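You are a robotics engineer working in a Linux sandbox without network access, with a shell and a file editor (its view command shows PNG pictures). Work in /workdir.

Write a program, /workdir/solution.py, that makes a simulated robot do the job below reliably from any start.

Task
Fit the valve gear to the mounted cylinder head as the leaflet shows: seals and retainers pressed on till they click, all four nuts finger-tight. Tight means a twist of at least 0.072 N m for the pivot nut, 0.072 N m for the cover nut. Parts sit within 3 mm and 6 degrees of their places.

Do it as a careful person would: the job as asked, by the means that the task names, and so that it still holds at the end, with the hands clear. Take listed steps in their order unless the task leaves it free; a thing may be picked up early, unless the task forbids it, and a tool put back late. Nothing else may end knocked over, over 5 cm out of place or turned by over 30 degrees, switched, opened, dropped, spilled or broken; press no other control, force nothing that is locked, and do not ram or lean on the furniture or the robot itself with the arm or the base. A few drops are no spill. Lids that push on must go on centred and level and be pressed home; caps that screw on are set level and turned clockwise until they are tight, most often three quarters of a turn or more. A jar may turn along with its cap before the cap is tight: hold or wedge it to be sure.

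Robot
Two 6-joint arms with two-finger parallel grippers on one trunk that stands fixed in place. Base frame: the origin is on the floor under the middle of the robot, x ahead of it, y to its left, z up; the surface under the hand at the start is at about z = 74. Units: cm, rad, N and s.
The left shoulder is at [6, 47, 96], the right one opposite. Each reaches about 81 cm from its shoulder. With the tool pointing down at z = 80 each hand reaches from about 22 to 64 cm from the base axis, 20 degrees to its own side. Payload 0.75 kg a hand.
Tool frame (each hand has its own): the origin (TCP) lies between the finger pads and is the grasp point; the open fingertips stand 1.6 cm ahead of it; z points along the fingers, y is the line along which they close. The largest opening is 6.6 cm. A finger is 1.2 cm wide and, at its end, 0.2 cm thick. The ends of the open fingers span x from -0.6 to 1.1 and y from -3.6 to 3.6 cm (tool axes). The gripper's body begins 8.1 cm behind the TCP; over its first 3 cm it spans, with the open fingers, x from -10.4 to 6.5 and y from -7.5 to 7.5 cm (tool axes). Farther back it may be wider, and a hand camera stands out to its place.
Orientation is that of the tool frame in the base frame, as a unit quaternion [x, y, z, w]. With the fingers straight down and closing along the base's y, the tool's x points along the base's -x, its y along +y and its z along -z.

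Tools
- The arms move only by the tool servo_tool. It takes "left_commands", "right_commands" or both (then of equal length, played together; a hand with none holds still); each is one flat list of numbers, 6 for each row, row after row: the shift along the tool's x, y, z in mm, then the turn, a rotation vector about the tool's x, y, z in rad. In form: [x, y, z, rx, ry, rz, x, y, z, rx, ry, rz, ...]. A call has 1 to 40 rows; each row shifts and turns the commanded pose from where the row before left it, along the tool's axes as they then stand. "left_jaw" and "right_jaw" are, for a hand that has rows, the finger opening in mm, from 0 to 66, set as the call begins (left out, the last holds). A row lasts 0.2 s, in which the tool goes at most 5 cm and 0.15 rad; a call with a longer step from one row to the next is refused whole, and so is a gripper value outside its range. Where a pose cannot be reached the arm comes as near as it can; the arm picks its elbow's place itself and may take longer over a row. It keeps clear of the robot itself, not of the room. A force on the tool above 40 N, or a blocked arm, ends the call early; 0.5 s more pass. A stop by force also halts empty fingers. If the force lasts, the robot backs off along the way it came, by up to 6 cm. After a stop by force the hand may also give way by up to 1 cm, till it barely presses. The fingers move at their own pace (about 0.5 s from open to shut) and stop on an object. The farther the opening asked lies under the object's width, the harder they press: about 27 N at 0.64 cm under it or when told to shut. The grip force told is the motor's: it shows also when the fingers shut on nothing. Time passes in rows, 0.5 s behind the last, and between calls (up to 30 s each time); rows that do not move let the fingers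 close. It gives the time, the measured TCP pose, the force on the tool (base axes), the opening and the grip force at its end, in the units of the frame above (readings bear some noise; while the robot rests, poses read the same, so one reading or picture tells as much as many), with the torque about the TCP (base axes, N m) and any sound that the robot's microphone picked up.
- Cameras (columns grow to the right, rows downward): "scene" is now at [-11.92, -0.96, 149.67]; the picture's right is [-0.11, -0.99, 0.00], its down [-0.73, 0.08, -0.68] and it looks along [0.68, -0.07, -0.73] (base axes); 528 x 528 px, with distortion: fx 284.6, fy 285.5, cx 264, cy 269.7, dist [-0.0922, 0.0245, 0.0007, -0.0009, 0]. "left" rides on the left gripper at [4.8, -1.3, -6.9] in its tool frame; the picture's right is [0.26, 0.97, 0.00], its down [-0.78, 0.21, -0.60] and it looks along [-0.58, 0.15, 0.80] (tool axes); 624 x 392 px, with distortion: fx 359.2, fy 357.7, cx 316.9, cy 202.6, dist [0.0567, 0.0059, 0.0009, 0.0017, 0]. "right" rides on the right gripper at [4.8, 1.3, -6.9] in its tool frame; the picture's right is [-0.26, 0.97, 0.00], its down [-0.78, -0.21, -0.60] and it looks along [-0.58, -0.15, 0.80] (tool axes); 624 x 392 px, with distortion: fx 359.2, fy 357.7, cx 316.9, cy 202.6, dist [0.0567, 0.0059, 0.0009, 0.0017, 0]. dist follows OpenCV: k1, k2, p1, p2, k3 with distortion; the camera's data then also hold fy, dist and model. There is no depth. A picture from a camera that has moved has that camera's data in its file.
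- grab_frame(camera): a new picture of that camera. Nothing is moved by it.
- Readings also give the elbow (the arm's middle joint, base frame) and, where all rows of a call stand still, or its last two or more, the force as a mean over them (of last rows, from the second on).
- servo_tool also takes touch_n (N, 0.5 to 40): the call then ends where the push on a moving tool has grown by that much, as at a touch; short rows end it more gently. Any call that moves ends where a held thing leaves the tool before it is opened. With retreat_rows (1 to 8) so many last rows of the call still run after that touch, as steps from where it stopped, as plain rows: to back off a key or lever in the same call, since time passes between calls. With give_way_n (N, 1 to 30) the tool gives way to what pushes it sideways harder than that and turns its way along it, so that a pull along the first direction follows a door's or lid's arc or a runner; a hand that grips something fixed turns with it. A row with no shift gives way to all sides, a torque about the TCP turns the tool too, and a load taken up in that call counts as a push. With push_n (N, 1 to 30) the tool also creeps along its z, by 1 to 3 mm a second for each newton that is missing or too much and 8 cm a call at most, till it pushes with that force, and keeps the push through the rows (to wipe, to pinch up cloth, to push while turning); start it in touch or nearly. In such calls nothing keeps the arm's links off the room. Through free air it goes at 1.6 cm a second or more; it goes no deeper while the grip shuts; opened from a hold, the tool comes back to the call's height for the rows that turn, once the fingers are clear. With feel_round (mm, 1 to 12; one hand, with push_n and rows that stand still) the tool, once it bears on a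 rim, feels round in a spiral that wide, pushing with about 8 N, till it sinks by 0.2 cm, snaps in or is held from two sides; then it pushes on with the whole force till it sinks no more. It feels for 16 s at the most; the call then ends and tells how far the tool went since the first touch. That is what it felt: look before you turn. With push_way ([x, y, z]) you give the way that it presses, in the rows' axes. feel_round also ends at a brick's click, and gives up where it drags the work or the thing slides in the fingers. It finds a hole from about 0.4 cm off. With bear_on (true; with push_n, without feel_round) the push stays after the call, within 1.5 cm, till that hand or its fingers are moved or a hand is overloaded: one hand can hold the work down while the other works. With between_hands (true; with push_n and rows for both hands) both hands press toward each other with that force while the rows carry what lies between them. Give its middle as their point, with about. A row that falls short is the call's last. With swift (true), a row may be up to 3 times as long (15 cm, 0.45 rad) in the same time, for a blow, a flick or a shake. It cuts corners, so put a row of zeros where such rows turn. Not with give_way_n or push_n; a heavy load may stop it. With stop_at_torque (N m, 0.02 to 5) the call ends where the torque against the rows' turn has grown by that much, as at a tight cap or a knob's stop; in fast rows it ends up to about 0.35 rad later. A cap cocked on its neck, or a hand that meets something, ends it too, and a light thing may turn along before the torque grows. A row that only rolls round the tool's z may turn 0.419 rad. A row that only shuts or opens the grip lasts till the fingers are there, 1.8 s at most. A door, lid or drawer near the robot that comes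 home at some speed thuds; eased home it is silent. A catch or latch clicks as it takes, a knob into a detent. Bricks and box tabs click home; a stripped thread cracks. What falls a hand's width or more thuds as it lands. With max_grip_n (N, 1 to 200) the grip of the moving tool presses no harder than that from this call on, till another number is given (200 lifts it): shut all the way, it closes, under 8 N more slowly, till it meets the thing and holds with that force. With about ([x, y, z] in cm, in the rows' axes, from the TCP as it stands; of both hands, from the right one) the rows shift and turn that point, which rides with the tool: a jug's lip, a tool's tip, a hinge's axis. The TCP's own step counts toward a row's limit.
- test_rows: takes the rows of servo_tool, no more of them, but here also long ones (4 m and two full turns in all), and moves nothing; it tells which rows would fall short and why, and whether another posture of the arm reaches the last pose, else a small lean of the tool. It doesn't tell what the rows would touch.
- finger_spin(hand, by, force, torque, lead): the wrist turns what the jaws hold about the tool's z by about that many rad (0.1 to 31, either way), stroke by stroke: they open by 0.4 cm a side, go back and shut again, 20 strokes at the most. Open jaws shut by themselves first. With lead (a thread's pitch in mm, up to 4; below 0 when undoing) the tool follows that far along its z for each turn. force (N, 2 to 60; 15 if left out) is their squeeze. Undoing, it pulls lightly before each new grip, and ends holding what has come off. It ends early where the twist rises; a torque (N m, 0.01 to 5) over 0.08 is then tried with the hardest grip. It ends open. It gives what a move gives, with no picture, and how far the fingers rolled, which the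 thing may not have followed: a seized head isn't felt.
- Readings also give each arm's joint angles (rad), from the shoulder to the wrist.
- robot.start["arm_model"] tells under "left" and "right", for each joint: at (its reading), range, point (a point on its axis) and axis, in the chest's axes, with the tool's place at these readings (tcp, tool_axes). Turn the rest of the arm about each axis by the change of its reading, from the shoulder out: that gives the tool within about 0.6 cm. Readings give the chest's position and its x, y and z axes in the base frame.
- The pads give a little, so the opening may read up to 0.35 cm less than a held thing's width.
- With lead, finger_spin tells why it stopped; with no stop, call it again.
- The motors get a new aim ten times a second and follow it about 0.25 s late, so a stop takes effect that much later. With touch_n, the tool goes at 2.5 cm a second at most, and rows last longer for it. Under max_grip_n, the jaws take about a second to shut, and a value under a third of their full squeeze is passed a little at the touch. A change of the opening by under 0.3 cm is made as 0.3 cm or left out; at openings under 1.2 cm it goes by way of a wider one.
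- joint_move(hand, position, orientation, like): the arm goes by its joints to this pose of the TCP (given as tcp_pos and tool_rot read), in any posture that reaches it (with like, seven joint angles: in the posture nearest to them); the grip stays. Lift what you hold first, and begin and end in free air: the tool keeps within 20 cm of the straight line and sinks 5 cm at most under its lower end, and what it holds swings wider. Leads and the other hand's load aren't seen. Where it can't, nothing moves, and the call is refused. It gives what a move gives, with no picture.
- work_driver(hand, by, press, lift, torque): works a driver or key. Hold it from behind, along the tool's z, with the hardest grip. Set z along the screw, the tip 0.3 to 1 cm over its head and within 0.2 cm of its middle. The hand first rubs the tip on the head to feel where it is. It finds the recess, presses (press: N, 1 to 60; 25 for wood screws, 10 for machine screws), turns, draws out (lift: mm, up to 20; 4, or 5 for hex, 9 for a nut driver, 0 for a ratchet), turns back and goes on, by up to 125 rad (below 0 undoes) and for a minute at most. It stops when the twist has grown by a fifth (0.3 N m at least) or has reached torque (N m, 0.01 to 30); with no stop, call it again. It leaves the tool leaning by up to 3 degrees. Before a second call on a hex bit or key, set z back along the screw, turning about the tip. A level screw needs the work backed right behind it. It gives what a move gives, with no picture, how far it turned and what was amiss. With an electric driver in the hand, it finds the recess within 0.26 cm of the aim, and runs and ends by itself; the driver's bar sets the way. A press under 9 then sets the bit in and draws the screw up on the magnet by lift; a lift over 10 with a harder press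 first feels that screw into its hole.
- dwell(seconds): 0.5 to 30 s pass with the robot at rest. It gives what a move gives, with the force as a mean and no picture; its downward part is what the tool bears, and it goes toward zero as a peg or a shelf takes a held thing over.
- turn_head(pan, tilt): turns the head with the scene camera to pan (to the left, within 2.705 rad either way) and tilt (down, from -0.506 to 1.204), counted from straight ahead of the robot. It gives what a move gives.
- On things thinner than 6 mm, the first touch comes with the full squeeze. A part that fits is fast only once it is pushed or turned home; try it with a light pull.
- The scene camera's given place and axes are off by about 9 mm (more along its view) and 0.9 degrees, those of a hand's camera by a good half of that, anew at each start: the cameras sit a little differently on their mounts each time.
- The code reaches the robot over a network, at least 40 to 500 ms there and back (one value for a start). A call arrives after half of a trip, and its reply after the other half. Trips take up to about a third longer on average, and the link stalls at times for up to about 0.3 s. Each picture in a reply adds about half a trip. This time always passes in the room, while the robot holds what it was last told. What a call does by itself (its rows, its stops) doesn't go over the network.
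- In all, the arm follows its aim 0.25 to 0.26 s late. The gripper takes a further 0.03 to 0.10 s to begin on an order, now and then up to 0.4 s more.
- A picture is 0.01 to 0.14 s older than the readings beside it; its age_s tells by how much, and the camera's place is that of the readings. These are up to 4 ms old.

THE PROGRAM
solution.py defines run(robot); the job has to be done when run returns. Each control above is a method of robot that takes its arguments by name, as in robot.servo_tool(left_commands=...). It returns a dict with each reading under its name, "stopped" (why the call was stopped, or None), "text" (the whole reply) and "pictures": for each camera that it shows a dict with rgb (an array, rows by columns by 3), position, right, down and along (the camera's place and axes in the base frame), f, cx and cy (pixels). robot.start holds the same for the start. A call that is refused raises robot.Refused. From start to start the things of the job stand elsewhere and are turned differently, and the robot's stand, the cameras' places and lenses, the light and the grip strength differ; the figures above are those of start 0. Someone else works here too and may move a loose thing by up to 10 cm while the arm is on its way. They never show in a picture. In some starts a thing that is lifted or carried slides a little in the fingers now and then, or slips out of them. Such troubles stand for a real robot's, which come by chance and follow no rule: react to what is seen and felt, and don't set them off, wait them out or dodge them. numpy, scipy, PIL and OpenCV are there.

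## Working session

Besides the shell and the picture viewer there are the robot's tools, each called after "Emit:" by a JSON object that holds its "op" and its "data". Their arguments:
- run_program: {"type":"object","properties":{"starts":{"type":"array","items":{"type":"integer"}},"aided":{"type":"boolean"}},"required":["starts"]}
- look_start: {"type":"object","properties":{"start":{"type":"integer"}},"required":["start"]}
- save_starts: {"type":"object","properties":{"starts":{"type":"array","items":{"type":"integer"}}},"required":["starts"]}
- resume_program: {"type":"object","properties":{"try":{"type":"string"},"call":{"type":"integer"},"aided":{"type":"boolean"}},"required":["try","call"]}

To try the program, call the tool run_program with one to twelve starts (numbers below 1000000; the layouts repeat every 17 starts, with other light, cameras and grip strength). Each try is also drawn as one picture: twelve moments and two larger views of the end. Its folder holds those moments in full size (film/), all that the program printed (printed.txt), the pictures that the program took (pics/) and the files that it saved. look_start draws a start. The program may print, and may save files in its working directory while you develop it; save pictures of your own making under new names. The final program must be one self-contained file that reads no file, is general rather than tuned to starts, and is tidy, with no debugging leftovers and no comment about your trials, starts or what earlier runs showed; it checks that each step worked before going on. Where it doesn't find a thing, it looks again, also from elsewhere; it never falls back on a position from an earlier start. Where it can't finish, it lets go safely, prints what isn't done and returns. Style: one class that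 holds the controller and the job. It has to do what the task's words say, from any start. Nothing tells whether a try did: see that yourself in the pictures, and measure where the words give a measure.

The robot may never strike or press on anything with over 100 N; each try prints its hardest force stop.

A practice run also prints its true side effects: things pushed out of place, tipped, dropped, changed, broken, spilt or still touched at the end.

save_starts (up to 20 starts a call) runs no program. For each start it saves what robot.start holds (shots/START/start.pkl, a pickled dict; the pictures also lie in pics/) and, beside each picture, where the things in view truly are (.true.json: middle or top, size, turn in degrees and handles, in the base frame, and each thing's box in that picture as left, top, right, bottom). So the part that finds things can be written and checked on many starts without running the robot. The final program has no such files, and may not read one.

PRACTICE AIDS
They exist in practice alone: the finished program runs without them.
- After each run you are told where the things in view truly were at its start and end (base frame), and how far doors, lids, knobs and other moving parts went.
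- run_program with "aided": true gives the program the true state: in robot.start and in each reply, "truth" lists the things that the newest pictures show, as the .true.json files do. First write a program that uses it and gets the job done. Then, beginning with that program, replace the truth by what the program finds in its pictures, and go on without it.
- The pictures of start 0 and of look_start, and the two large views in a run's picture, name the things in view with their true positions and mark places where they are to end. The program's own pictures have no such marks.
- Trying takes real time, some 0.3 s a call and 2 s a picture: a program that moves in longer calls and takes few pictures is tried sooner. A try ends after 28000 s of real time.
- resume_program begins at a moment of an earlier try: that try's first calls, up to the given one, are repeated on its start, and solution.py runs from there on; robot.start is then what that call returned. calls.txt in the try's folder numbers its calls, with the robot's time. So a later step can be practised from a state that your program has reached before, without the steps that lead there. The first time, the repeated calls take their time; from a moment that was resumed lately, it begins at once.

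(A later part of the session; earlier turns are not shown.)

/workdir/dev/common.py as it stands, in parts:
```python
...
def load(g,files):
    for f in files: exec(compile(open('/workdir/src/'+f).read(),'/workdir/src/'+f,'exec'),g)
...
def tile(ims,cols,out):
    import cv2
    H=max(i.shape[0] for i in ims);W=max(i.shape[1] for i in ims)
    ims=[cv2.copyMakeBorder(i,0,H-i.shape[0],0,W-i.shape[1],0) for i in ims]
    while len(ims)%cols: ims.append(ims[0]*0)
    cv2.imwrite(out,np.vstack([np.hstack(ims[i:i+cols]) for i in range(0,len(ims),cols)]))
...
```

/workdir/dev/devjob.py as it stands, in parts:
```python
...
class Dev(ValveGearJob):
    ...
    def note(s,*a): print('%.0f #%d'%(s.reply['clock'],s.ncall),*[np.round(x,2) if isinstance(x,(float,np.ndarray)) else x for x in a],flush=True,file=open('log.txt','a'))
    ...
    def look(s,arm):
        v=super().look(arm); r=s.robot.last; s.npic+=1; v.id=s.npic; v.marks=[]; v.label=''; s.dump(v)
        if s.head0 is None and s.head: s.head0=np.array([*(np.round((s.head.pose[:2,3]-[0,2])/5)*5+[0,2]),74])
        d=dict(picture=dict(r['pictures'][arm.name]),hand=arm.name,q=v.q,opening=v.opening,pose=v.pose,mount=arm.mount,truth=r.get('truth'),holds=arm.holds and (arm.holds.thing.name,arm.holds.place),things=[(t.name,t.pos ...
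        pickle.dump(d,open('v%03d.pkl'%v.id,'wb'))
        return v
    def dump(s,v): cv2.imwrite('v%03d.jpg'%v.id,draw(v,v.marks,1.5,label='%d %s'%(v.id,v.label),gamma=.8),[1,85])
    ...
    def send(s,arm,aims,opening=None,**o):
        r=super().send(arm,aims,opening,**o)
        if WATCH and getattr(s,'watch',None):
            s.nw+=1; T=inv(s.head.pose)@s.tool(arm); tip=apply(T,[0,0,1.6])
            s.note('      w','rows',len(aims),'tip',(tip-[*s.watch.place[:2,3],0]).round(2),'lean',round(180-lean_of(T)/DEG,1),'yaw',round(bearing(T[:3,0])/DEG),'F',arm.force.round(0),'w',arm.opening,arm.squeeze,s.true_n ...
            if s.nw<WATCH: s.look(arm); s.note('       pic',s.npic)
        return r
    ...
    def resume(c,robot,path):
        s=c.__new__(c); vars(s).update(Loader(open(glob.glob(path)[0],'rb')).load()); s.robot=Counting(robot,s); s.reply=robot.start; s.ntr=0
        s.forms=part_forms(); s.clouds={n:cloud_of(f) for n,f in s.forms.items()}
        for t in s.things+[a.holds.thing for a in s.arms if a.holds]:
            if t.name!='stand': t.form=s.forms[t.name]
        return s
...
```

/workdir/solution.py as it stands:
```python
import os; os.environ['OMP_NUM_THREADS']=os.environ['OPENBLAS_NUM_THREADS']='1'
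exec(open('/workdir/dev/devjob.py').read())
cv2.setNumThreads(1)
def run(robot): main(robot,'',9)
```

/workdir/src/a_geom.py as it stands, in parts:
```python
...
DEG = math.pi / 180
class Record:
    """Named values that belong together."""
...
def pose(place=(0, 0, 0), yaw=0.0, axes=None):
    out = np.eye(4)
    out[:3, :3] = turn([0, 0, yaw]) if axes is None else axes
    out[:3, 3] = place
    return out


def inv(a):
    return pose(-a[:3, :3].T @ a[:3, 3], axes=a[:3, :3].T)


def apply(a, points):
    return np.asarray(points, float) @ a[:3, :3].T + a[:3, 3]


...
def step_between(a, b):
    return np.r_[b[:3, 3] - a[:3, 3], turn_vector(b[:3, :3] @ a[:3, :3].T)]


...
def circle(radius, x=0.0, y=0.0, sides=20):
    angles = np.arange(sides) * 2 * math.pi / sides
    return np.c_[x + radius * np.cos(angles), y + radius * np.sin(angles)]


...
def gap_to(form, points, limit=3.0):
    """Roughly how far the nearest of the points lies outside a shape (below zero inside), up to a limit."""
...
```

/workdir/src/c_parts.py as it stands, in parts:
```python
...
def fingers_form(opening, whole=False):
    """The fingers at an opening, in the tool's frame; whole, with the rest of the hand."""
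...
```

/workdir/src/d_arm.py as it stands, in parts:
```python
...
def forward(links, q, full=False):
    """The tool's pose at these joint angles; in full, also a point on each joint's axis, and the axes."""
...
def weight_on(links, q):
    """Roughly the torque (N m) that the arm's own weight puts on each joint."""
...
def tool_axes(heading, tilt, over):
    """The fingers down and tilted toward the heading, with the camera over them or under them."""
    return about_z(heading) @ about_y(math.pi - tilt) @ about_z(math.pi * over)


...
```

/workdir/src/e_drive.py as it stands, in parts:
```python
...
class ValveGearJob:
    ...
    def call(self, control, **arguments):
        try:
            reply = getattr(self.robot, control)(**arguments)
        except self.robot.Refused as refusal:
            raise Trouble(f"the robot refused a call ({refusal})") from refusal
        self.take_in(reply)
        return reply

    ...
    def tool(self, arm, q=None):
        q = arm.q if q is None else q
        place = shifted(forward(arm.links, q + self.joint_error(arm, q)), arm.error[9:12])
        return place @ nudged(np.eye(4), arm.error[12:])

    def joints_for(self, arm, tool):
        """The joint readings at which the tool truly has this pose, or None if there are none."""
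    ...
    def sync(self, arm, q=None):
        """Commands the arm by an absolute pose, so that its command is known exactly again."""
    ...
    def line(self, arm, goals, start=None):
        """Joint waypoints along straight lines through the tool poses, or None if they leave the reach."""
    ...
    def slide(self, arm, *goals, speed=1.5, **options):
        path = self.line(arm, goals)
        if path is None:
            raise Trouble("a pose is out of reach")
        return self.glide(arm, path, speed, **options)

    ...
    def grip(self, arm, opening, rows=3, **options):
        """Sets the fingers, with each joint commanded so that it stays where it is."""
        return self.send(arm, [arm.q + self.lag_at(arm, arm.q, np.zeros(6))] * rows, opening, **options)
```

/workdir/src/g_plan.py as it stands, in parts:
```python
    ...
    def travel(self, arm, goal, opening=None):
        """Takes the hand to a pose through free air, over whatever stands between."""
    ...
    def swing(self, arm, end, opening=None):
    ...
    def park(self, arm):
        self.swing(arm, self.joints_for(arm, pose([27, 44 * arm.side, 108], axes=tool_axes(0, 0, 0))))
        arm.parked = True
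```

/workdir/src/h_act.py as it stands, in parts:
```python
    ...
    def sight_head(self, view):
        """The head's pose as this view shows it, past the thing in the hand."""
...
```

```bash
cd /workdir; cat > dev/mv.py <<'E'
import sys; sys.path.insert(0,'/workdir/dev')
from common import *
load(globals(),['a_geom.py','b_view.py','c_parts.py','d_arm.py'])
def moves(run):
    f=open(glob.glob('/workdir/runs/%s*/moves.pkl'%run)[0],'rb'); out=[]
    while 1:
        try: out.append(pickle.load(f))
        except EOFError: return out
if __name__=='__main__':
    for m in moves(sys.argv[1]):
        if float(sys.argv[2])<=m['t1']<=float(sys.argv[3]):
            L=Record(**m['links']); g=m['path'][-1]
            d=step_between(forward(L,g),forward(L,m['q1']))
            print('%.0f %-12s'%(m['t1'],m['by']),'q',m['q1'].round(2) if len(sys.argv)>4 else '','move',np.degrees(g-m['q0']).round(1),'aim-q',np.degrees(m['aim']-m['q1']).round(2),'miss',np.degrees(m['q1']-g).round(2),(d[:3]*10).round(1))
E
python dev/mv.py 023_start23 250 262 q; echo;  python dev/mv.py 023_start23 318 340 q; echo; python dev/mv.py 023_start29 596 640 q
```

```text
252 press_home   q [-0.5   0.67  1.23  0.    1.45  0.2 ] move [ 0.   1.6  3.3 -0.1 -5.1 -0.1] aim-q [ 0.02 -0.22  0.84 -0.08 -1.34  0.27] miss [ 0.13 -0.32 -0.52 -0.17  0.88 -0.44] [0.4 0.4 5.5]
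253 settle       q [-0.5   0.66  1.23  0.01  1.44  0.2 ] move [-0.1  0.5  0.7  0.2 -1.2  0.4] aim-q [-0.32  0.06  0.57 -0.07 -1.24  0.54] miss [ 0.09 -0.6  -0.24  0.11  0.77 -0.44] [0.2 1.2 6.6]
254 settle       q [-0.5   0.66  1.24  0.01  1.44  0.19] move [-0.1  0.6  0.2 -0.1 -0.8  0.4] aim-q [-0.28  0.09  0.51 -0.44 -1.2   0.76] miss [ 0.04 -0.63 -0.19  0.19  0.74 -0.65] [0.1 1.1 6.5]
255 settle       q [-0.5   0.66  1.24  0.01  1.44  0.19] move [-0.   0.6  0.2 -0.2 -0.7  0.7] aim-q [-0.26  0.1   0.51 -0.43 -1.21  0.76] miss [ 0.03 -0.64 -0.18  0.19  0.75 -0.66] [-0.   1.   6.6]
257 press_home   q [-0.5   0.66  1.24  0.01  1.44  0.19] move [-0.   0.9  0.4 -0.2 -1.3  0.6] aim-q [-0.28  0.4   0.75 -0.44 -1.69  0.79] miss [ 0.05 -0.94 -0.42  0.19  1.22 -0.69] [ 0.2  1.1 10.4]
258 press_home   q [-0.5   0.66  1.25  0.01  1.42  0.19] move [-0.   0.9  0.4 -0.2 -1.2  0.7] aim-q [-0.15  1.39  0.2  -0.32 -0.88  0.67] miss [ 0.11 -1.14  0.49  0.22  0.31 -0.7 ] [-0.6  2.3  7.6]
258 press_home   q [-0.5   0.66  1.26  0.01  1.42  0.19] move [-0.1  1.1 -0.5 -0.2 -0.3  0.7] aim-q [-0.18  2.08  0.36 -0.34 -0.96  0.78] miss [ 0.14 -1.04  0.69  0.22  0.28 -0.81] [-1.5  3.   5.9]
259 press_home   q [-0.5   0.67  1.26  0.01  1.42  0.19] move [-0.1  1.  -0.7 -0.2 -0.3  0.8] aim-q [-0.21  2.65  0.53 -0.39 -1.08  0.77] miss [ 0.16 -0.83  0.89  0.27  0.29 -0.8 ] [-2.5  4.   3.3]
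260 press_home   q [-0.5   0.67  1.26  0.01  1.42  0.18] move [-0.2  0.8 -0.9 -0.3 -0.3  0.8] aim-q [-0.22  3.27  0.54 -0.51 -1.21  1.19] miss [ 0.18 -0.66  1.24  0.38  0.31 -1.22] [-4.2  5.5  0.5]
261 press_home   q [-0.5   0.67  1.27  0.01  1.43  0.18] move [-0.2  0.7 -1.2 -0.4 -0.3  1.2] aim-q [0. 0. 0. 0. 0. 0.] miss [ 0.16 -0.49  1.45  0.47  0.5  -1.39] [-6.   6.7 -1.6]

318 bring_over   q [-0.58  0.83  0.86 -0.    1.72  0.14] move [ 0.1  2.3 -2.8 -0.3  2.2  0.4] aim-q [ 0.07 -0.23 -0.99 -0.1   0.63  0.13] miss [ 0.1  -0.29  0.57  0.09 -0.7  -0.05] [ 1.   0.8 -0.5]
319 pass_gate    q [-0.58  0.86  0.83 -0.    1.75  0.14] move [-0.2  1.5 -2.   0.   1.7  0.1] aim-q [-0.27 -0.39 -0.63  0.21  0.17 -0.01] miss [ 0.02 -0.01 -0.02 -0.11  0.1   0.11] [-0.3 -0.   0.3]
320 settle       q [-0.58  0.86  0.83 -0.    1.75  0.14] move [-0.   0.1  0.2  0.1 -0.3 -0.1] aim-q [-0.25 -0.43  0.2   0.3  -0.22 -0.19] miss [-0.01  0.03 -0.17 -0.05  0.04 -0.  ] [ 0.3 -0.5  0.5]
321 settle       q [-0.58  0.86  0.83  0.    1.75  0.14] move [ 0.  -0.   0.2  0.1 -0.   0. ] aim-q [-0.07 -1.72  0.05  0.02  0.   -0.05] miss [ 0.01  0.22  0.03  0.25  0.01 -0.01] [ 0.1  1.  -2.1]
322 settle       q [-0.58  0.86  0.83  0.    1.75  0.14] move [-0.  -0.2 -0.  -0.3 -0.   0. ] aim-q [-0.07 -2.78 -0.37 -0.24 -0.01 -0.05] miss [ 0.01  0.2   0.1   0.14  0.03 -0.01] [-0.3  0.9 -2.1]
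322 settle       q [-0.58  0.86  0.83  0.    1.74  0.14] move [-0.  -0.2 -0.1 -0.1 -0.   0. ] aim-q [-0.07 -2.84 -0.52 -0.27  0.04 -0.06] miss [ 0.    0.14 -0.09  0.13 -0.02  0.  ] [ 0.5  0.3 -0.9]
324 pass_gate    q [-0.58  0.86  0.84  0.    1.73  0.14] move [-0.   0.   0.5 -0.1 -0.5 -0. ] aim-q [-0.04 -1.58 -0.21 -0.26 -0.05 -0.01] miss [-0.03 -0.03  0.31  0.08 -0.14 -0.06] [-0.6  0.4 -1.2]
324 pass_gate    q [-0.58  0.86  0.85  0.    1.73  0.14] move [ 0.   0.2  0.1 -0.1 -0.5  0. ] aim-q [ 0.15 -0.06 -0.21 -0.17 -0.29  0.08] miss [-0.03 -0.4   0.31 -0.01  0.09 -0.14] [-1.   0.3  2.3]
326 pass_gate    q [-0.58  0.86  0.81 -0.    1.76  0.14] move [ 0.1 -0.3 -1.2 -0.1  1.3  0.2] aim-q [ 0.15 -3.05  0.44 -0.12 -0.73  0.25] miss [-0.03  0.29 -1.03 -0.06  0.96 -0.19] [ 0.1 -0.6  2.7]
327 pass_gate    q [-0.58  0.86  0.82 -0.    1.76  0.14] move [ 0.1  0.5  0.3 -0.  -0.3  0.2] aim-q [ 0.16 -0.33 -0.12  0.02  0.02  0.21] miss [-0.04 -0.13  0.22 -0.05 -0.21 -0.15] [-0.3 -0.4  0. ]
328 settle       q [-0.58  0.86  0.83 -0.    1.75  0.14] move [ 0.   0.2 -0.   0.  -0.   0.1] aim-q [ 0.15 -0.31 -0.45  0.16  0.18  0.26] miss [-0.01 -0.11  0.15 -0.04 -0.09 -0.14] [-0.2 -0.1  0.3]
335 pass_gate    q [-0.58  0.87  0.83 -0.    1.75  0.14] move [ 0.   0.3  0.4  0.  -0.6  0.1] aim-q [-0.04 -0.34 -0.02  0.17 -0.22  0.21] miss [-0.01 -0.05  0.06 -0.03  0.11 -0.05] [-0.5  0.1  0.3]
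336 pass_gate    q [-0.58  0.87  0.83 -0.    1.74  0.14] move [ 0.   0.2  0.3  0.  -0.6  0. ] aim-q [-0.01 -0.2   0.28 -0.06 -0.61  0.25] miss [-0.04 -0.19 -0.24  0.04  0.5  -0.22] [-0.5  0.   3.2]
338 pass_gate    q [-0.58  0.87  0.8  -0.    1.78  0.14] move [ 0.1  0.  -1.7 -0.1  1.7  0.3] aim-q [ 0.1  -1.49 -0.36 -0.08  0.04  0.26] miss [ 0.05 -0.07 -0.28 -0.09  0.26 -0.1 ] [ 0.3 -0.1  2. ]
339 pass_gate    q [-0.58  0.87  0.81 -0.01  1.77  0.14] move [-0.1  0.5 -0.   0.1 -0.2  0.1] aim-q [-0.23 -0.05 -0.72  0.2   0.42  0.27] miss [-0.01 -0.35  0.41 -0.07 -0.54 -0.1 ] [ 0.4 -0.6  0.8]
340 settle       q [-0.58  0.88  0.8  -0.    1.77  0.15] move [ 0.   0.4 -0.2  0.1  0.3  0.1] aim-q [-0.02 -0.52 -0.56  0.12  0.25 -0.05] miss [-0.03  0.21 -0.08  0.04  0.21  0.24] [-0.7  0.3 -1.3]

597 pass_gate    q [0.77 0.95 0.63 0.3  1.31 2.27] move [ 0.   0.7 -1.7 -0.3  0.1  0.1] aim-q [ 0.22  0.37 -3.06 -0.2   1.49  0.68] miss [ 0.03  0.28  0.46 -0.06  0.03  0.04] [-1.5 -1.3 -5.9]
598 settle       q [0.77 0.96 0.61 0.3  1.31 2.27] move [-0.  -0.3 -0.2  0.1 -0.3 -0.1] aim-q [-0.03 -2.78 -1.39  0.2   0.25  0.1 ] miss [ 0.03  0.49 -1.37 -0.16  0.73  0.18] [1.  1.  2.2]
599 settle       q [0.77 0.95 0.61 0.3  1.31 2.27] move [-0.  -0.5  1.4  0.2 -0.7 -0.2] aim-q [-0.03 -2.88 -0.33  0.18  0.2   0.09] miss [ 0.02  0.35 -1.05 -0.09  0.55  0.12] [0.8 0.9 2. ]
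600 settle       q [0.77 0.95 0.64 0.3  1.3  2.27] move [-0.  -0.3  1.   0.1 -0.5 -0.1] aim-q [ 0.08 -2.61 -1.73  0.22  0.76  0.17] miss [ 0.02 -0.06  0.71 -0.1  -0.17  0.02] [-1.2 -1.3 -3.6]
601 settle       q [0.77 0.96 0.6  0.3  1.32 2.27] move [-0.   0.1 -0.7  0.1  0.2 -0. ] aim-q [ 0.   -0.58 -0.6   0.02 -0.07  0.39] miss [-0.02  1.01 -1.67  0.13  1.31  0.01] [-0.4  0.3 -1.9]
603 pass_gate    q [0.77 0.95 0.64 0.3  1.29 2.26] move [ 0.  -1.   2.3 -0.1 -1.9 -0.2] aim-q [ 0.23 -3.03 -1.03 -0.14  0.38  0.35] miss [ 0.    0.2   0.12 -0.04 -0.03 -0.17] [-0.3 -0.5 -2.9]
604 pass_gate    q [0.77 0.94 0.66 0.3  1.28 2.26] move [-0.  -0.2  0.6  0.1 -0.7 -0.1] aim-q [ 0.05 -2.68 -1.42  0.24  0.48  0.11] miss [ 0.06 -0.15  0.51 -0.12 -0.12  0.07] [-1.  -0.7 -1.5]
606 pass_gate    q [0.77 0.96 0.67 0.3  1.25 2.25] move [-0.   0.1  1.6  0.3 -1.9 -0.8] aim-q [-0.02 -0.84  0.05  0.17 -0.23 -0.1 ] miss [ 0.    0.97 -0.96 -0.06  0.59  0.28] [ 0.   0.1 -5.3]
607 settle       q [0.77 0.96 0.68 0.31 1.25 2.24] move [-0.  -0.9  1.2  0.1 -0.8 -0.4] aim-q [ 0.11 -3.57  0.18  0.14 -0.4   0.32] miss [ 0.    0.74 -1.09 -0.03  0.75 -0.15] [ 0.1  0.4 -2.1]
608 settle       q [0.77 0.96 0.68 0.31 1.25 2.25] move [-0.  -0.7  1.1  0.  -0.8  0.1] aim-q [ 0.1  -3.6   0.36  0.01 -0.51  0.6 ] miss [ 0.01  0.56 -0.97 -0.03  0.67  0.07] [ 0.2  0.4 -0.8]
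615 pass_gate    q [0.77 0.94 0.71 0.31 1.23 2.24] move [-0.  -0.4  1.6  0.1 -1.4 -0.3] aim-q [ 0.12 -2.67 -0.59  0.02 -0.25  0.26] miss [-0.01 -0.52  0.22  0.1   0.25 -0.06] [-0.9 -0.4  4.2]
617 pass_gate    q [0.76 0.94 0.72 0.32 1.21 2.24] move [ 0.   0.6  0.2 -0.  -0.7 -0.1] aim-q [ 0.3   0.44 -0.9  -0.75  0.25  0.29] miss [-0.19 -0.55  0.54  0.73 -0.26 -0.09] [-0.1  0.   3.7]
620 pass_gate    q [0.77 0.96 0.67 0.29 1.26 2.26] move [ 0.3  0.6 -3.  -1.5  2.8  1.6] aim-q [ 0.24 -0.5  -1.53 -0.15  0.57  0.72] miss [-0.    0.39  0.09 -0.02 -0.01 -0.07] [-0.5 -0.6 -4.8]
621 pass_gate    q [0.77 0.96 0.68 0.3  1.25 2.26] move [-0.1 -0.3  0.2  0.3 -0.4 -0.2] aim-q [-0.03 -3.32 -0.63  0.31  0.02  0.19] miss [ 0.02  0.13  0.27 -0.19 -0.02  0.01] [-0.5 -1.1 -3.3]
622 settle       q [0.77 0.95 0.68 0.3  1.25 2.26] move [-0.  -0.1 -0.   0.2 -0.2 -0.1] aim-q [ 0.12 -2.9  -1.23  0.08  0.06  0.29] miss [-0.01 -0.29  0.33  0.04 -0.07 -0.08] [-0.4 -0.4  1.2]
623 settle       q [0.77 0.95 0.7  0.3  1.24 2.26] move [ 0.   0.3 -0.3 -0.   0.1  0.1] aim-q [ 0.1   0.3  -2.45 -0.08  1.04  0.76] miss [ 0.01 -0.36  1.02  0.04 -0.47 -0.09] [-1.2 -1.  -1.9]
624 settle       q [0.77 0.96 0.67 0.3  1.26 2.26] move [-0.   0.4 -1.  -0.   0.5  0.1] aim-q [ 0.09 -0.28 -1.47  0.03  0.4   0.51] miss [ 0.02  0.33 -0.27 -0.07  0.3   0.18] [-0.4 -0.3 -2.3]
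625 settle       q [0.77 0.96 0.69 0.3  1.24 2.26] move [-0.  -0.3  0.3  0.1 -0.3 -0.2] aim-q [ 0.11 -3.23 -1.11 -0.05  0.51  0.23] miss [ 0.    0.11  0.57  0.16 -0.46 -0.02] [-0.7 -0.2 -4.2]
633 pass_gate    q [0.77 0.95 0.69 0.3  1.24 2.26] move [ 0.  -0.   0.1 -0.1 -0.3 -0.2] aim-q [ 0.08 -1.23 -0.8   0.09  0.05  0.16] miss [ 0.03 -0.37  0.09 -0.03  0.23  0.05] [-0.6 -0.2  3.3]
634 pass_gate    q [0.77 0.95 0.7  0.31 1.23 2.25] move [-0.   0.5  0.3  0.1 -0.7 -0.2] aim-q [ 0.04  0.33 -0.91 -0.15  0.17  0.12] miss [-0.05 -0.39  0.21  0.21 -0.01  0.09] [-0.1  0.   3.2]
636 pass_gate    q [0.77 0.96 0.66 0.29 1.27 2.27] move [ 0.1  0.3 -2.3 -0.8  2.2  1. ] aim-q [ 0.2  -0.34 -1.8  -0.17  0.65  0.6 ] miss [ 0.04  0.28  0.02 -0.06  0.07  0.05] [-0.7 -0.3 -3.3]
638 pass_gate    q [0.77 0.95 0.69 0.3  1.25 2.26] move [-0.1 -0.4  0.7  0.4 -0.7 -0.4] aim-q [ 0.02 -2.72 -1.55 -0.09  0.37  0.3 ] miss [-0.03 -0.42  0.85  0.15 -0.21 -0.09] [-1.2 -1.1 -0.2]
639 settle       q [0.77 0.96 0.67 0.3  1.26 2.27] move [ 0.   0.5 -0.6 -0.1 -0.   0. ] aim-q [ 0.17 -0.31 -1.17  0.03  0.    0.15] miss [ 0.06  0.25 -0.62 -0.26  0.44  0.28] [0.2 0.2 0.4]
```

```bash
cd /workdir; grep CHECKPOINT runs/023_start23/log.txt | head -3; cat > dev/probe_finger.py <<'E'
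exec(open('/workdir/dev/devjob.py').read())
def run(robot):
    J=Dev.resume(robot,'/workdir/runs/023_start23/ck_00.pkl'); arm=J.arms[0]
    J.things=[t for t in J.things if t.name in('head','leaflet')]
    top=lambda: apply(J.head.pose,[0,5.7,16])
    # the stud lies toward -y of the hand; `way` is the tool-frame direction toward the stud
    for tag,heading,over,way,lats in (('-x',np.pi/2,1,np.array([-1,0,0]),(0.4,1.5)),('+x',np.pi/2,0,np.array([1,0,0]),(0.4,1.5)),('y',0,1,None,(0.,1.0))):
        axes=tool_axes(heading,0,over)
        if J.joints_for(arm,pose(top()+[0,3,0],axes=axes)) is None: axes=tool_axes(heading+np.pi,0,1-over)
        if way is None: way=np.round(axes.T@[0,-1,0])
        side=np.array([0,1,0]) if way[0] else np.array([1,0,0])
        def at(d,r,lat):
            p=way*r+side*lat+[0,0,1.6-d]
            return pose(top()-axes@p,axes=axes)
        J.travel(arm,at(-1.5,4,0),3.0); J.sight_head(J.look(arm)); J.grip(arm,0,5)
        for lat in lats:
            for d in (1,2,3,4.2,5.5):
                J.slide(arm,at(d,2.6+.35*d,lat),speed=.8,free=False)
                r=.3+.39
                out=[]
                for rr in np.arange(2.2+.35*d,0.3,-.3):
                    J.slide(arm,at(d,rr,lat),speed=.3,free=False)
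                    p=apply(inv(J.tool(arm)),top()); 
                    if p@way-rr>.45: break
                    last=p
                J.note(tag,'d',d,'lat',lat,'last free',last,'blocked',p,'cmd',rr,'model gap',gap_to(fingers_form(round(arm.opening,2)),apply(inv(J.tool(arm))@J.head.pose,J.clouds['head'])),'F',arm.force.round(0))
                J.slide(arm,at(d,2.6+.35*d,lat),speed=.8,free=False)
        J.slide(arm,at(-1.5,4,0),speed=.8,free=False)
E
cp dev/probe_finger.py solution.py
```

```text
211 #59 CHECKPOINT 00 call 59
294 #118 CHECKPOINT 01 call 118
417 #196 CHECKPOINT t01 call 196
```

Emit:
{"op": "resume_program", "data": {"try": "023_start23", "call": 59}}

```text
start 23: the program ran to its end; ended at 582 s after 333 calls; force stops 0; side effects: none; picture: runs/024_start23/film.png
truly, at the start (base frame, cm): valve spring middle [52.9, 32.7, 75.5], turned 33.0 degrees; push rod middle [40.5, 46.0, 79.8], turned -90.0 degrees; rocker arm middle [31.2, 27.2, 74.5], turned -151.0 degrees; valve spring middle [30.6, 37.1, 75.5], turned -74.0 degrees; push rod middle [40.5, 42.0, 79.8], turned -90.0 degrees; rocker arm middle [47.3, -10.3, 74.5], turned -139.0 degrees; guide plate middle [38.4, -9.5, 74.8], turned -88.0 degrees; cork gasket middle [58.1, 0.6, 74.7], turned -92.0 degrees; rocker cover middle [56.7, 52.5, 77.5], turned -77.0 degrees; stem seal middle [45.1, 2.9, 74.4], turned 141.0 degrees; stem seal middle [46.5, 8.7, 74.4], turned -151.0 degrees; spring retainer middle [41.0, 23.2, 74.4], turned -93.0 degrees; spring retainer middle [35.7, 13.3, 74.4], turned -30.0 degrees; pivot nut middle [31.8, 33.1, 74.6], turned -95.0 degrees; pivot nut middle [53.6, 41.3, 74.6], turned -62.0 degrees; cover nut middle [59.4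, 37.9, 74.5], turned 18.0 degrees
truly, at the end (base frame, cm): valve spring middle [52.9, 32.7, 75.5], turned 33.0 degrees; push rod middle [40.5, 46.0, 79.8], turned -90.0 degrees; rocker arm middle [31.2, 27.2, 74.5], turned -151.0 degrees; valve spring middle [30.6, 37.1, 75.5], turned -74.0 degrees; push rod middle [40.5, 42.0, 79.8], turned -90.0 degrees; rocker arm middle [47.3, -10.3, 74.5], turned -139.0 degrees; guide plate middle [38.4, -9.5, 74.8], turned -88.0 degrees; cork gasket middle [58.1, 0.6, 74.7], turned -92.0 degrees; rocker cover middle [56.7, 52.5, 77.5], turned -77.0 degrees; stem seal middle [45.1, 2.9, 74.4], turned 141.0 degrees; stem seal middle [46.5, 8.7, 74.4], turned -151.0 degrees; spring retainer middle [41.0, 23.2, 74.4], turned -93.0 degrees; spring retainer middle [35.7, 13.3, 74.4], turned -30.0 degrees; pivot nut middle [31.8, 33.1, 74.6], turned -95.0 degrees; valve gear leaflet middle [78.1, 28.6, 87.3], turned -83.0 degrees; black banded socket middle [31.3, -41.7, 75.5], turned -90.0 degrees
```

```bash
cd /workdir; cut -c1-200 runs/024_start23/log.txt
```

```text
220 #62   v26 head score 0.75 len 715 sur 1.4 mm [ 0.1 -1.1  0.9] deg [0.  0.3 0.1]
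231 #72 -x d 1 lat 0.4 last free [-1.04  0.35  0.58] blocked [-1.04  0.34  0.58] cmd 0.45 model gap 0.09 F [-10.   8.   2.]
240 #82 -x d 2 lat 0.4 last free [-1.37  0.28 -0.42] blocked [-1.36  0.28 -0.42] cmd 0.8 model gap 0.41 F [-10.   8.   2.]
251 #92 -x d 3 lat 0.4 last free [-1.74  0.31 -1.4 ] blocked [-1.7   0.23 -1.39] cmd 1.15 model gap 0.74 F [-8.  7.  2.]
260 #102 -x d 4.2 lat 0.4 last free [-2.11  0.23 -2.63] blocked [-2.1   0.16 -2.63] cmd 1.57 model gap 1.12 F [-7.  7.  1.]
270 #112 -x d 5.5 lat 0.4 last free [-2.57  0.28 -3.94] blocked [-2.5   0.19 -3.87] cmd 2.03 model gap 1.07 F [-6.  6.  0.]
281 #122 -x d 1 lat 1.5 last free [-0.41  1.4   0.6 ] blocked [-0.41  1.4   0.6 ] cmd 0.45 model gap 0.42 F [-6.  3.  0.]
291 #133 -x d 2 lat 1.5 last free [-0.42  1.45 -0.45] blocked [-0.42  1.45 -0.45] cmd 0.5 model gap 0.05 F [-7.  4. -1.]
300 #143 -x d 3 lat 1.5 last free [-1.67  1.43 -1.37] blocked [-1.66  1.42 -1.36] cmd 1.15 model gap 0.7 F [-9.  8.  2.]
311 #153 -x d 4.2 lat 1.5 last free [-2.18  1.3  -2.58] blocked [-2.18  1.19 -2.55] cmd 1.57 model gap 1.21 F [-4.  7.  5.]
321 #163 -x d 5.5 lat 1.5 last free [-2.67  1.34 -3.9 ] blocked [-2.66  1.32 -3.9 ] cmd 2.03 model gap 1.23 F [-8.  6.  2.]
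331 #167   v27 head score 0.94 len 7 sur 0.5 mm [0.1 0.4 0.1] deg [ 0.  -0.  -0.2]
343 #177 +x d 1 lat 0.4 last free [1.1  0.6  0.72] blocked [1.02 0.69 0.72] cmd 0.45 model gap -0.01 F [-5.  6. -0.]
353 #187 +x d 2 lat 0.4 last free [ 1.34  0.61 -0.2 ] blocked [ 1.34  0.62 -0.21] cmd 0.8 model gap 0.04 F [-9.  8.  3.]
365 #198 +x d 3 lat 0.4 last free [ 1.57  0.49 -1.38] blocked [ 1.57  0.54 -1.4 ] cmd 0.85 model gap 0.03 F [-6.  7.  2.]
376 #209 +x d 4.2 lat 0.4 last free [ 1.8   0.53 -2.5 ] blocked [ 1.81  0.55 -2.5 ] cmd 1.27 model gap 0.04 F [-7.  7.  3.]
389 #221 +x d 5.5 lat 0.4 last free [ 2.13  0.56 -3.85] blocked [ 2.12  0.57 -3.85] cmd 1.43 model gap -0.31 F [-9.  9.  2.]
401 #231 +x d 1 lat 1.5 last free [0.41 1.59 0.63] blocked [0.41 1.59 0.63] cmd 0.45 model gap 0.62 F [-8.  4. -2.]
411 #242 +x d 2 lat 1.5 last free [ 0.5   1.45 -0.47] blocked [ 0.5   1.45 -0.47] cmd 0.5 model gap 0.04 F [-6.  2. -0.]
424 #254 +x d 3 lat 1.5 last free [ 0.68  1.66 -1.3 ] blocked [ 0.68  1.66 -1.3 ] cmd 0.55 model gap -0.09 F [-6.  3.  0.]
436 #265 +x d 4.2 lat 1.5 last free [ 1.84  1.64 -2.53] blocked [ 1.84  1.71 -2.54] cmd 1.27 model gap 0.06 F [-11.  10.   1.]
449 #277 +x d 5.5 lat 1.5 last free [ 2.13  1.65 -3.79] blocked [ 2.12  1.69 -3.78] cmd 1.43 model gap -0.31 F [-9.  8.  2.]
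461 #281   v28 head score 0.72 len 762 sur 0.4 mm [ 0.2 -0.2  0.3] deg [-0.1  0.   0. ]
472 #291 y d 1 lat 0.0 last free [0.12 0.93 0.29] blocked [0.11 0.92 0.29] cmd 0.45 model gap -0.14 F [-8.  6. -0.]
482 #301 y d 2 lat 0.0 last free [-0.04  1.33 -0.64] blocked [-0.06  1.32 -0.64] cmd 0.8 model gap -0.15 F [-8.  6.  0.]
494 #312 y d 3 lat 0.0 last free [-0.05  1.39 -1.62] blocked [-0.11  1.33 -1.61] cmd 0.85 model gap -0.52 F [-6.  5.  0.]
507 #325 y d 4.2 lat 0.0 last free [-0.12  1.31 -2.84] blocked [-0.11  1.29 -2.85] cmd 0.67 model gap -0.58 F [-6.  8. -0.]
523 #340 y d 5.5 lat 0.0 last free [-0.12  1.27 -4.12] blocked [-0.11  1.27 -4.04] cmd 0.53 model gap -0.8 F [-8.  7. -4.]
535 #350 y d 1 lat 1.0 last free [1.01 0.81 0.35] blocked [1.01 0.81 0.35] cmd 0.45 model gap -0.06 F [-8.  6.  0.]
546 #360 y d 2 lat 1.0 last free [ 0.98  1.32 -0.58] blocked [ 0.98  1.3  -0.58] cmd 0.8 model gap -0.1 F [-9.  6.  1.]
557 #370 y d 3 lat 1.0 last free [ 1.    1.76 -1.55] blocked [ 0.94  1.77 -1.57] cmd 1.15 model gap -0.1 F [-9.  6.  2.]
567 #380 y d 4.2 lat 1.0 last free [ 0.99  2.25 -2.82] blocked [ 0.94  2.23 -2.82] cmd 1.57 model gap -0.17 F [-6.  8.  1.]
577 #390 y d 5.5 lat 1.0 last free [ 0.95  2.57 -3.92] blocked [ 0.89  2.53 -3.95] cmd 2.03 model gap -0.45 F [-6.  7.  2.]
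```

```bash
cd /workdir; cat > dev/mvplot.py <<'E'
import sys; sys.path.insert(0,'/workdir/dev')
from mv import *
import cv2
runs=sys.argv[1:]
ims=[]
for run in runs:
    M=[m for m in moves(run) if m['ok'] and m['free']]
    for arm in('left','right'):
        row=[]
        for j in range(6):
            im=np.full((200,260,3),255,np.uint8); sc=[100,25,25,60,60,60][j]; xs=[100,40,40,60,60,60][j]
            cv2.line(im,(130,0),(130,200),(200,200,200)); 
            y0=[100,50,70,100,100,100][j]
            for k in range(-4,5): cv2.line(im,(0,int(y0-k*sc)),(260,int(y0-k*sc)),(200,200,200) if k else (120,120,120)); cv2.line(im,(130+k*xs,0),(130+k*xs,200),(220,220,220))
            for m in M:
                if m['arm']!=arm: continue
                L=Record(**m['links']); w=weight_on(L,m['q1'])[j]
                d=np.degrees(m['q1']-m['q0'])[j]; e=np.degrees(m['aim']-m['q1'])[j]
                if abs(d)>3.1*40/xs: continue
                t=np.clip((abs(w)-[0,5,2,0,0,0][j])/[1,5,4,.5,.7,.1][j],0,1)
                cv2.circle(im,(int(130+d*xs),int(y0-e*sc)),2,(255*(1-t),0,255*t),-1)
            cv2.putText(im,'%s %s j%d'%(run[-2:],arm,j),(2,12),0,.4,(0,0,0)); row.append(im)
        ims+=row
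tile(ims,6,'/tmp/mv.png')
E
python dev/mvplot.py 023_start29 023_start23 023_start30
```

```text
(no output)
```

View /tmp/mv.png

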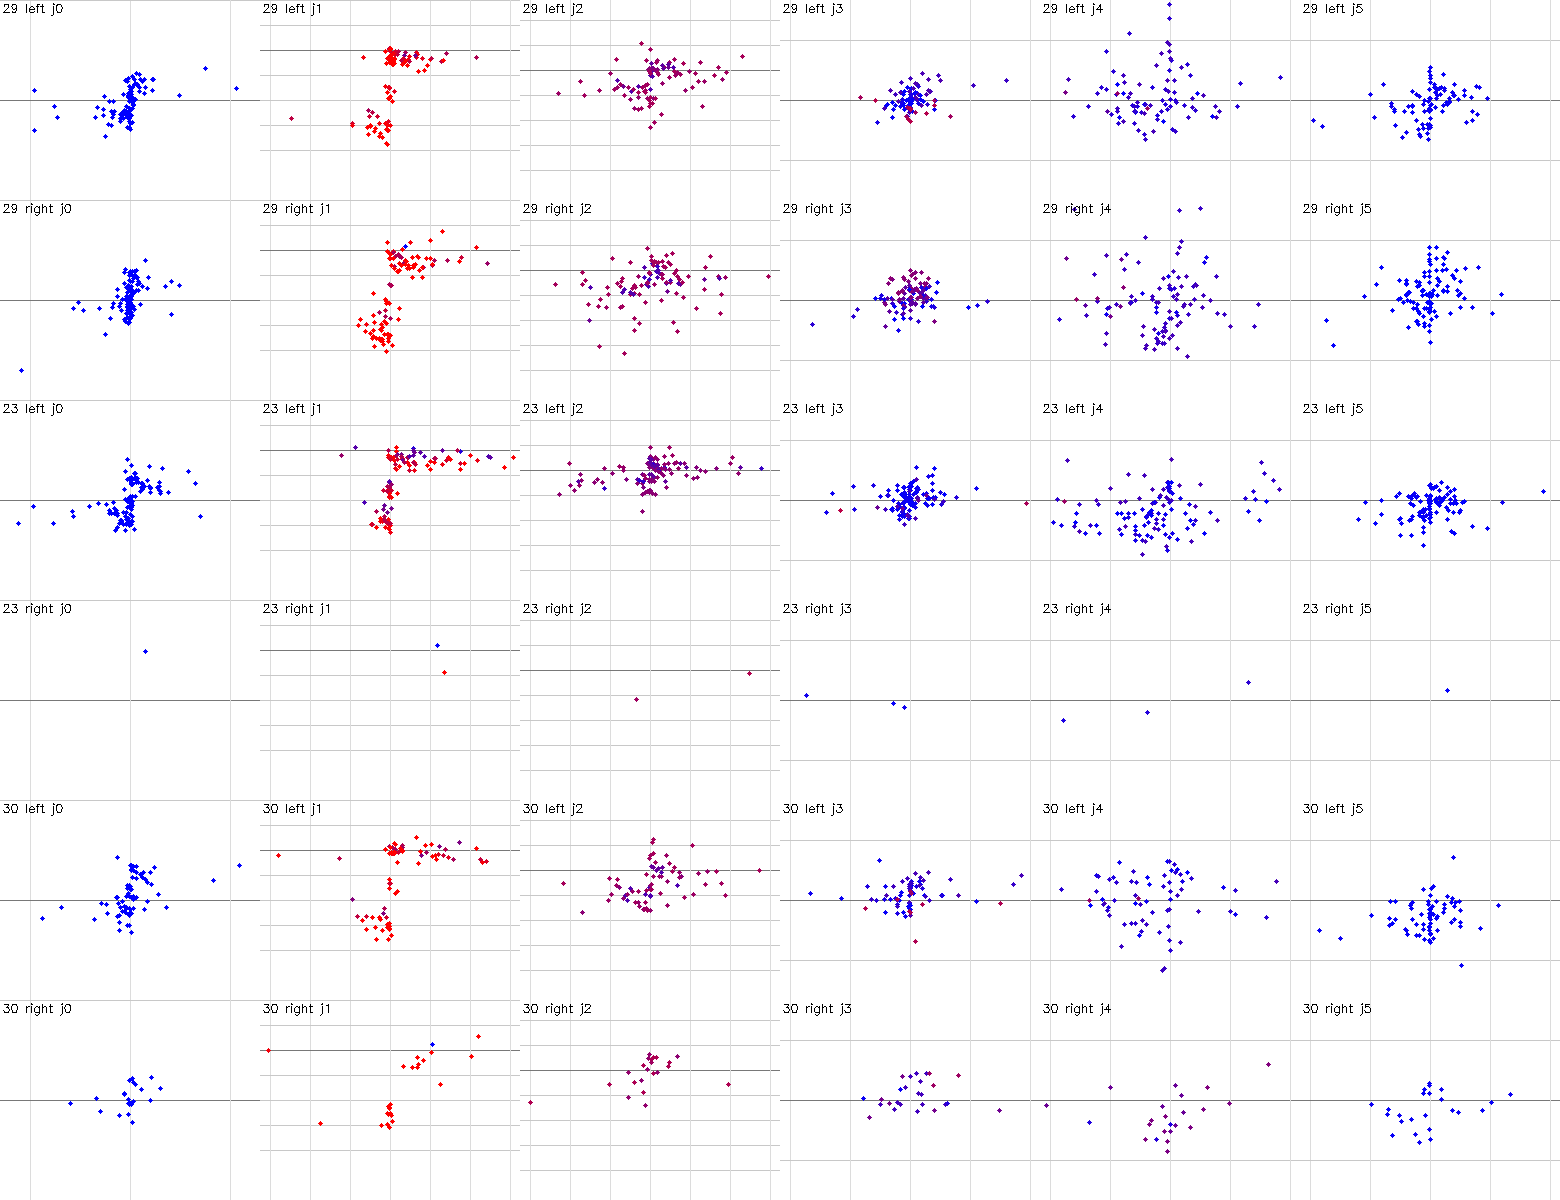

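```bash
cd /workdir; cat > dev/mvreg.py <<'E'
import sys; sys.path.insert(0,'/workdir/dev')
from mv import *
for run,arm in (('023_start29','left'),('023_start29','right'),('023_start23','left'),('023_start30','left'),('023_start19','left'),('023_start19','right')):
    M=[m for m in moves(run) if m['ok'] and m['free'] and m['arm']==arm and np.abs(m['q1']-m['q0']).max()<5*DEG]
    if len(M)<30: continue
    E=np.degrees([m['aim']-m['q1'] for m in M]); DA=np.degrees([m['aim']-m['a0'] for m in M]); DQ=np.degrees([m['q1']-m['q0'] for m in M]); E0=np.degrees([m['a0']-m['q0'] for m in M])
    print(run,arm,len(M),'corr e2,e4 %.2f'%np.corrcoef(E[:,2],E[:,4])[0,1],'e3,e5 %.2f'%np.corrcoef(E[:,3],E[:,5])[0,1],'e4,e5 %.2f'%np.corrcoef(E[:,4],E[:,5])[0,1])
    for j in (2,4,3,5):
        X=np.c_[np.ones(len(M)),np.tanh(DQ[:,j]/.08),DA[:,1],DA[:,2],DA[:,j]*(j!=2),E0[:,j]]
        w=np.linalg.lstsq(X,E[:,j],rcond=None)[0]; print('   j',j,'sd %.2f -> %.2f'%(E[:,j].std(),(E[:,j]-X@w).std()),'[1 sign da1 da2 daj e0]',w)
E
python dev/mvreg.py; ls dev
```

```text
023_start29 left 90 corr e2,e4 -0.82 e3,e5 -0.50 e4,e5 0.02
   j 2 sd 0.66 -> 0.41 [1 sign da1 da2 daj e0] [-0.2  -0.17 -0.    0.38  0.    0.68]
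   j 4 sd 0.43 -> 0.30 [1 sign da1 da2 daj e0] [ 0.02 -0.24  0.03  0.08  0.29  0.75]
   j 3 sd 0.18 -> 0.11 [1 sign da1 da2 daj e0] [-0.01 -0.06  0.    0.01  0.2   0.63]
   j 5 sd 0.27 -> 0.17 [1 sign da1 da2 daj e0] [-0.04 -0.1  -0.03  0.03  0.43  0.59]
023_start29 right 101 corr e2,e4 -0.88 e3,e5 -0.58 e4,e5 0.41
   j 2 sd 0.79 -> 0.37 [1 sign da1 da2 daj e0] [-0.05 -0.34 -0.07  0.48  0.    0.84]
   j 4 sd 0.49 -> 0.27 [1 sign da1 da2 daj e0] [ 0.02 -0.23  0.05  0.06  0.42  0.89]
   j 3 sd 0.20 -> 0.11 [1 sign da1 da2 daj e0] [ 0.02 -0.13 -0.02 -0.01  0.47  0.75]
   j 5 sd 0.35 -> 0.17 [1 sign da1 da2 daj e0] [ 0.04 -0.19  0.01 -0.03  0.62  0.77]
023_start23 left 104 corr e2,e4 -0.82 e3,e5 -0.32 e4,e5 0.20
   j 2 sd 0.45 -> 0.29 [1 sign da1 da2 daj e0] [-0.02 -0.1  -0.05  0.31  0.    0.56]
   j 4 sd 0.33 -> 0.21 [1 sign da1 da2 daj e0] [-0.07 -0.15  0.04  0.06  0.33  0.58]
   j 3 sd 0.19 -> 0.14 [1 sign da1 da2 daj e0] [-0.   -0.04 -0.   -0.    0.29  0.43]
   j 5 sd 0.21 -> 0.14 [1 sign da1 da2 daj e0] [-0.02 -0.13  0.01  0.01  0.34  0.78]
023_start30 left 65 corr e2,e4 -0.88 e3,e5 -0.60 e4,e5 -0.19
   j 2 sd 0.69 -> 0.34 [1 sign da1 da2 daj e0] [-0.11 -0.17 -0.03  0.44  0.    0.84]
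   j 4 sd 0.43 -> 0.25 [1 sign da1 da2 daj e0] [-0.01 -0.23  0.06  0.07  0.24  0.91]
   j 3 sd 0.22 -> 0.15 [1 sign da1 da2 daj e0] [ 0.03 -0.11 -0.   -0.02  0.27  0.69]
   j 5 sd 0.27 -> 0.17 [1 sign da1 da2 daj e0] [-0.08 -0.18 -0.01  0.05  0.42  0.7 ]
023_start19 left 88 corr e2,e4 -0.85 e3,e5 -0.43 e4,e5 -0.06
   j 2 sd 0.74 -> 0.36 [1 sign da1 da2 daj e0] [-0.09 -0.32 -0.01  0.61  0.    0.86]
   j 4 sd 0.43 -> 0.23 [1 sign da1 da2 daj e0] [ 0.02 -0.26  0.02  0.02  0.33  0.77]
   j 3 sd 0.23 -> 0.16 [1 sign da1 da2 daj e0] [-0.04 -0.1   0.02 -0.01  0.32  0.72]
   j 5 sd 0.23 -> 0.15 [1 sign da1 da2 daj e0] [ 0.07 -0.15 -0.01  0.01  0.48  0.77]
__pycache__
a.png
an1.py
an_fric.py
an_fric2.py
an_fric3.py
an_fric4.py
b.png
ba0.pkl
ba0.py
body.py
col1.py
common.py
data.py
det1.py
det2.py
det3.py
devjob.py
err1.py
err2.py
exp1.py
exp2.py
exp3.py
exp4.py
exp5.py
exp6.py
exp7.py
exp8.py
exp_drift.py
exp_fric.py
exp_press.py
fh.py
fingfit.py
fl.py
go.sh
gripview.py
gv2.py
head0.pkl
head1.pkl
headfit.py
headfit2.py
k1.py
k2.py
kin.py
lagshow.py
layouts.txt
lib0.py
m1.png
m2.png
mont.py
mount0.pkl
ms.py
mt1.py
mt2.py
mv.py
mvplot.py
mvreg.py
old
partfit.py
pfit.py
plandbg.py
plandbg2.py
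plandbg3.py
plandbg4.py
plantest.py
probe_finger.py
smoke.py
st1.py
```

```bash
cd /workdir; cat > dev/exp_ik.py <<'E'
exec(open('/workdir/dev/devjob.py').read())
def run(robot):
    J=Dev.resume(robot,'/workdir/runs/023_start29/ck_00.pkl'); arm=J.arms[1]; J.park(J.arms[0])
    q=np.array([0.2,0.75,0.65,0.1,1.4,0.0]); J.swing(arm,q); J.sync(arm); out=[]
    def rec(tag):
        r=J.reply; out.append(dict(tag=tag,t=r['clock'],aim=arm.aim.copy(),q=arm.q.copy(),F=arm.force.copy(),T=np.array(r['right_wrist_torque']),links=vars(arm.links),text=r['text']))
    def rest(n=2):
        for k in range(n): J.call('dwell',seconds=1.0); rec('rest')
    rest(3)
    for j,steps in ((1,(-.6,-.6,-.6,3,.5,.5,-2,-1.5)),(4,(.3,.3,.3,.3,-.3,-.3,-.3,-.3)),(5,(.3,.3,.3,.3,-.3,-.3,-.3,-.3)),(2,(.5,.5,.5,.5,-.5,-.5,-.5,-.5,-.5,-.5))):
        for s in steps:
            a=arm.aim.copy(); a[j]+=s*DEG; J.send(arm,[a]); rec('j%d %+.1f'%(j,s)); rest(1)
    for s in (1,1,1,-1,-1,-1,-1,-1,1,1):
        a=arm.aim+s*DEG*np.array([0,-.45,1,0,-.55,0]); J.send(arm,[a]); rec('null %+.1f'%s); rest(1)
        if s>0: J.send(arm,[a]*5); rec('rows')
    pickle.dump(out,open('ik.pkl','wb'))
E
grep "CHECKPOINT 00" runs/023_start29/log.txt; cp dev/exp_ik.py solution.py
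```

```text
212 #55 CHECKPOINT 00 call 55
```

Emit:
{"op": "resume_program", "data": {"try": "023_start29", "call": 55}}

```text
start 29: the program ran to its end; ended at 348 s after 99 calls; force stops 0; side effects: none; picture: runs/025_start29/film.png
truly, at the start (base frame, cm): valve spring middle [44.8, 32.6, 75.5], turned 176.0 degrees; push rod middle [35.5, 26.0, 79.8], turned -90.0 degrees; rocker arm middle [27.3, -19.2, 74.5], turned -78.0 degrees; valve spring middle [33.4, -5.1, 75.5], turned 73.0 degrees; push rod middle [35.5, 22.0, 79.8], turned -90.0 degrees; rocker arm middle [32.6, 9.6, 74.5], turned 161.0 degrees; guide plate middle [39.5, -31.6, 74.8], turned 19.0 degrees; cork gasket middle [48.1, -18.8, 74.9], turned -94.0 degrees; rocker cover middle [53.1, 17.1, 77.5], turned 85.0 degrees; stem seal middle [43.4, 26.2, 74.4], turned 132.0 degrees; stem seal middle [34.1, -20.9, 74.4], turned 147.0 degrees; spring retainer middle [27.0, -11.9, 74.4], turned 138.0 degrees; spring retainer middle [33.9, 1.8, 74.4], turned -38.0 degrees; pivot nut middle [25.5, 27.3, 74.6], turned -61.0 degrees; cover nut middle [43.8, 19.5, 74.5], turned 121.0 degrees; cover nut middle [35.6, 16.9, 74.5], turned -124.0 degrees
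truly, at the end (base frame, cm): valve spring middle [44.8, 32.6, 75.5], turned 176.0 degrees; push rod middle [35.5, 26.0, 79.8], turned -90.0 degrees; rocker arm middle [27.3, -19.2, 74.5], turned -78.0 degrees; valve spring middle [33.4, -5.1, 75.5], turned 73.0 degrees; push rod middle [35.5, 22.0, 79.8], turned -90.0 degrees; rocker arm middle [32.6, 9.6, 74.5], turned 161.0 degrees; guide plate middle [39.5, -31.6, 74.8], turned 19.0 degrees; cork gasket middle [48.1, -18.8, 74.9], turned -94.0 degrees; rocker cover middle [53.1, 17.1, 77.5], turned 85.0 degrees; stem seal middle [43.4, 26.2, 74.4], turned 132.0 degrees; spring retainer middle [27.0, -11.9, 74.4], turned 138.0 degrees; spring retainer middle [33.9, 1.8, 74.4], turned -38.0 degrees; pivot nut middle [25.5, 27.3, 74.6], turned -61.0 degrees; cover nut middle [43.8, 19.5, 74.5], turned 121.0 degrees; cover nut middle [35.6, 16.9, 74.5], turned -124.0 degrees; bronze bush middle [33.5, 45.0, 74.6], turned -90.0 degrees
```

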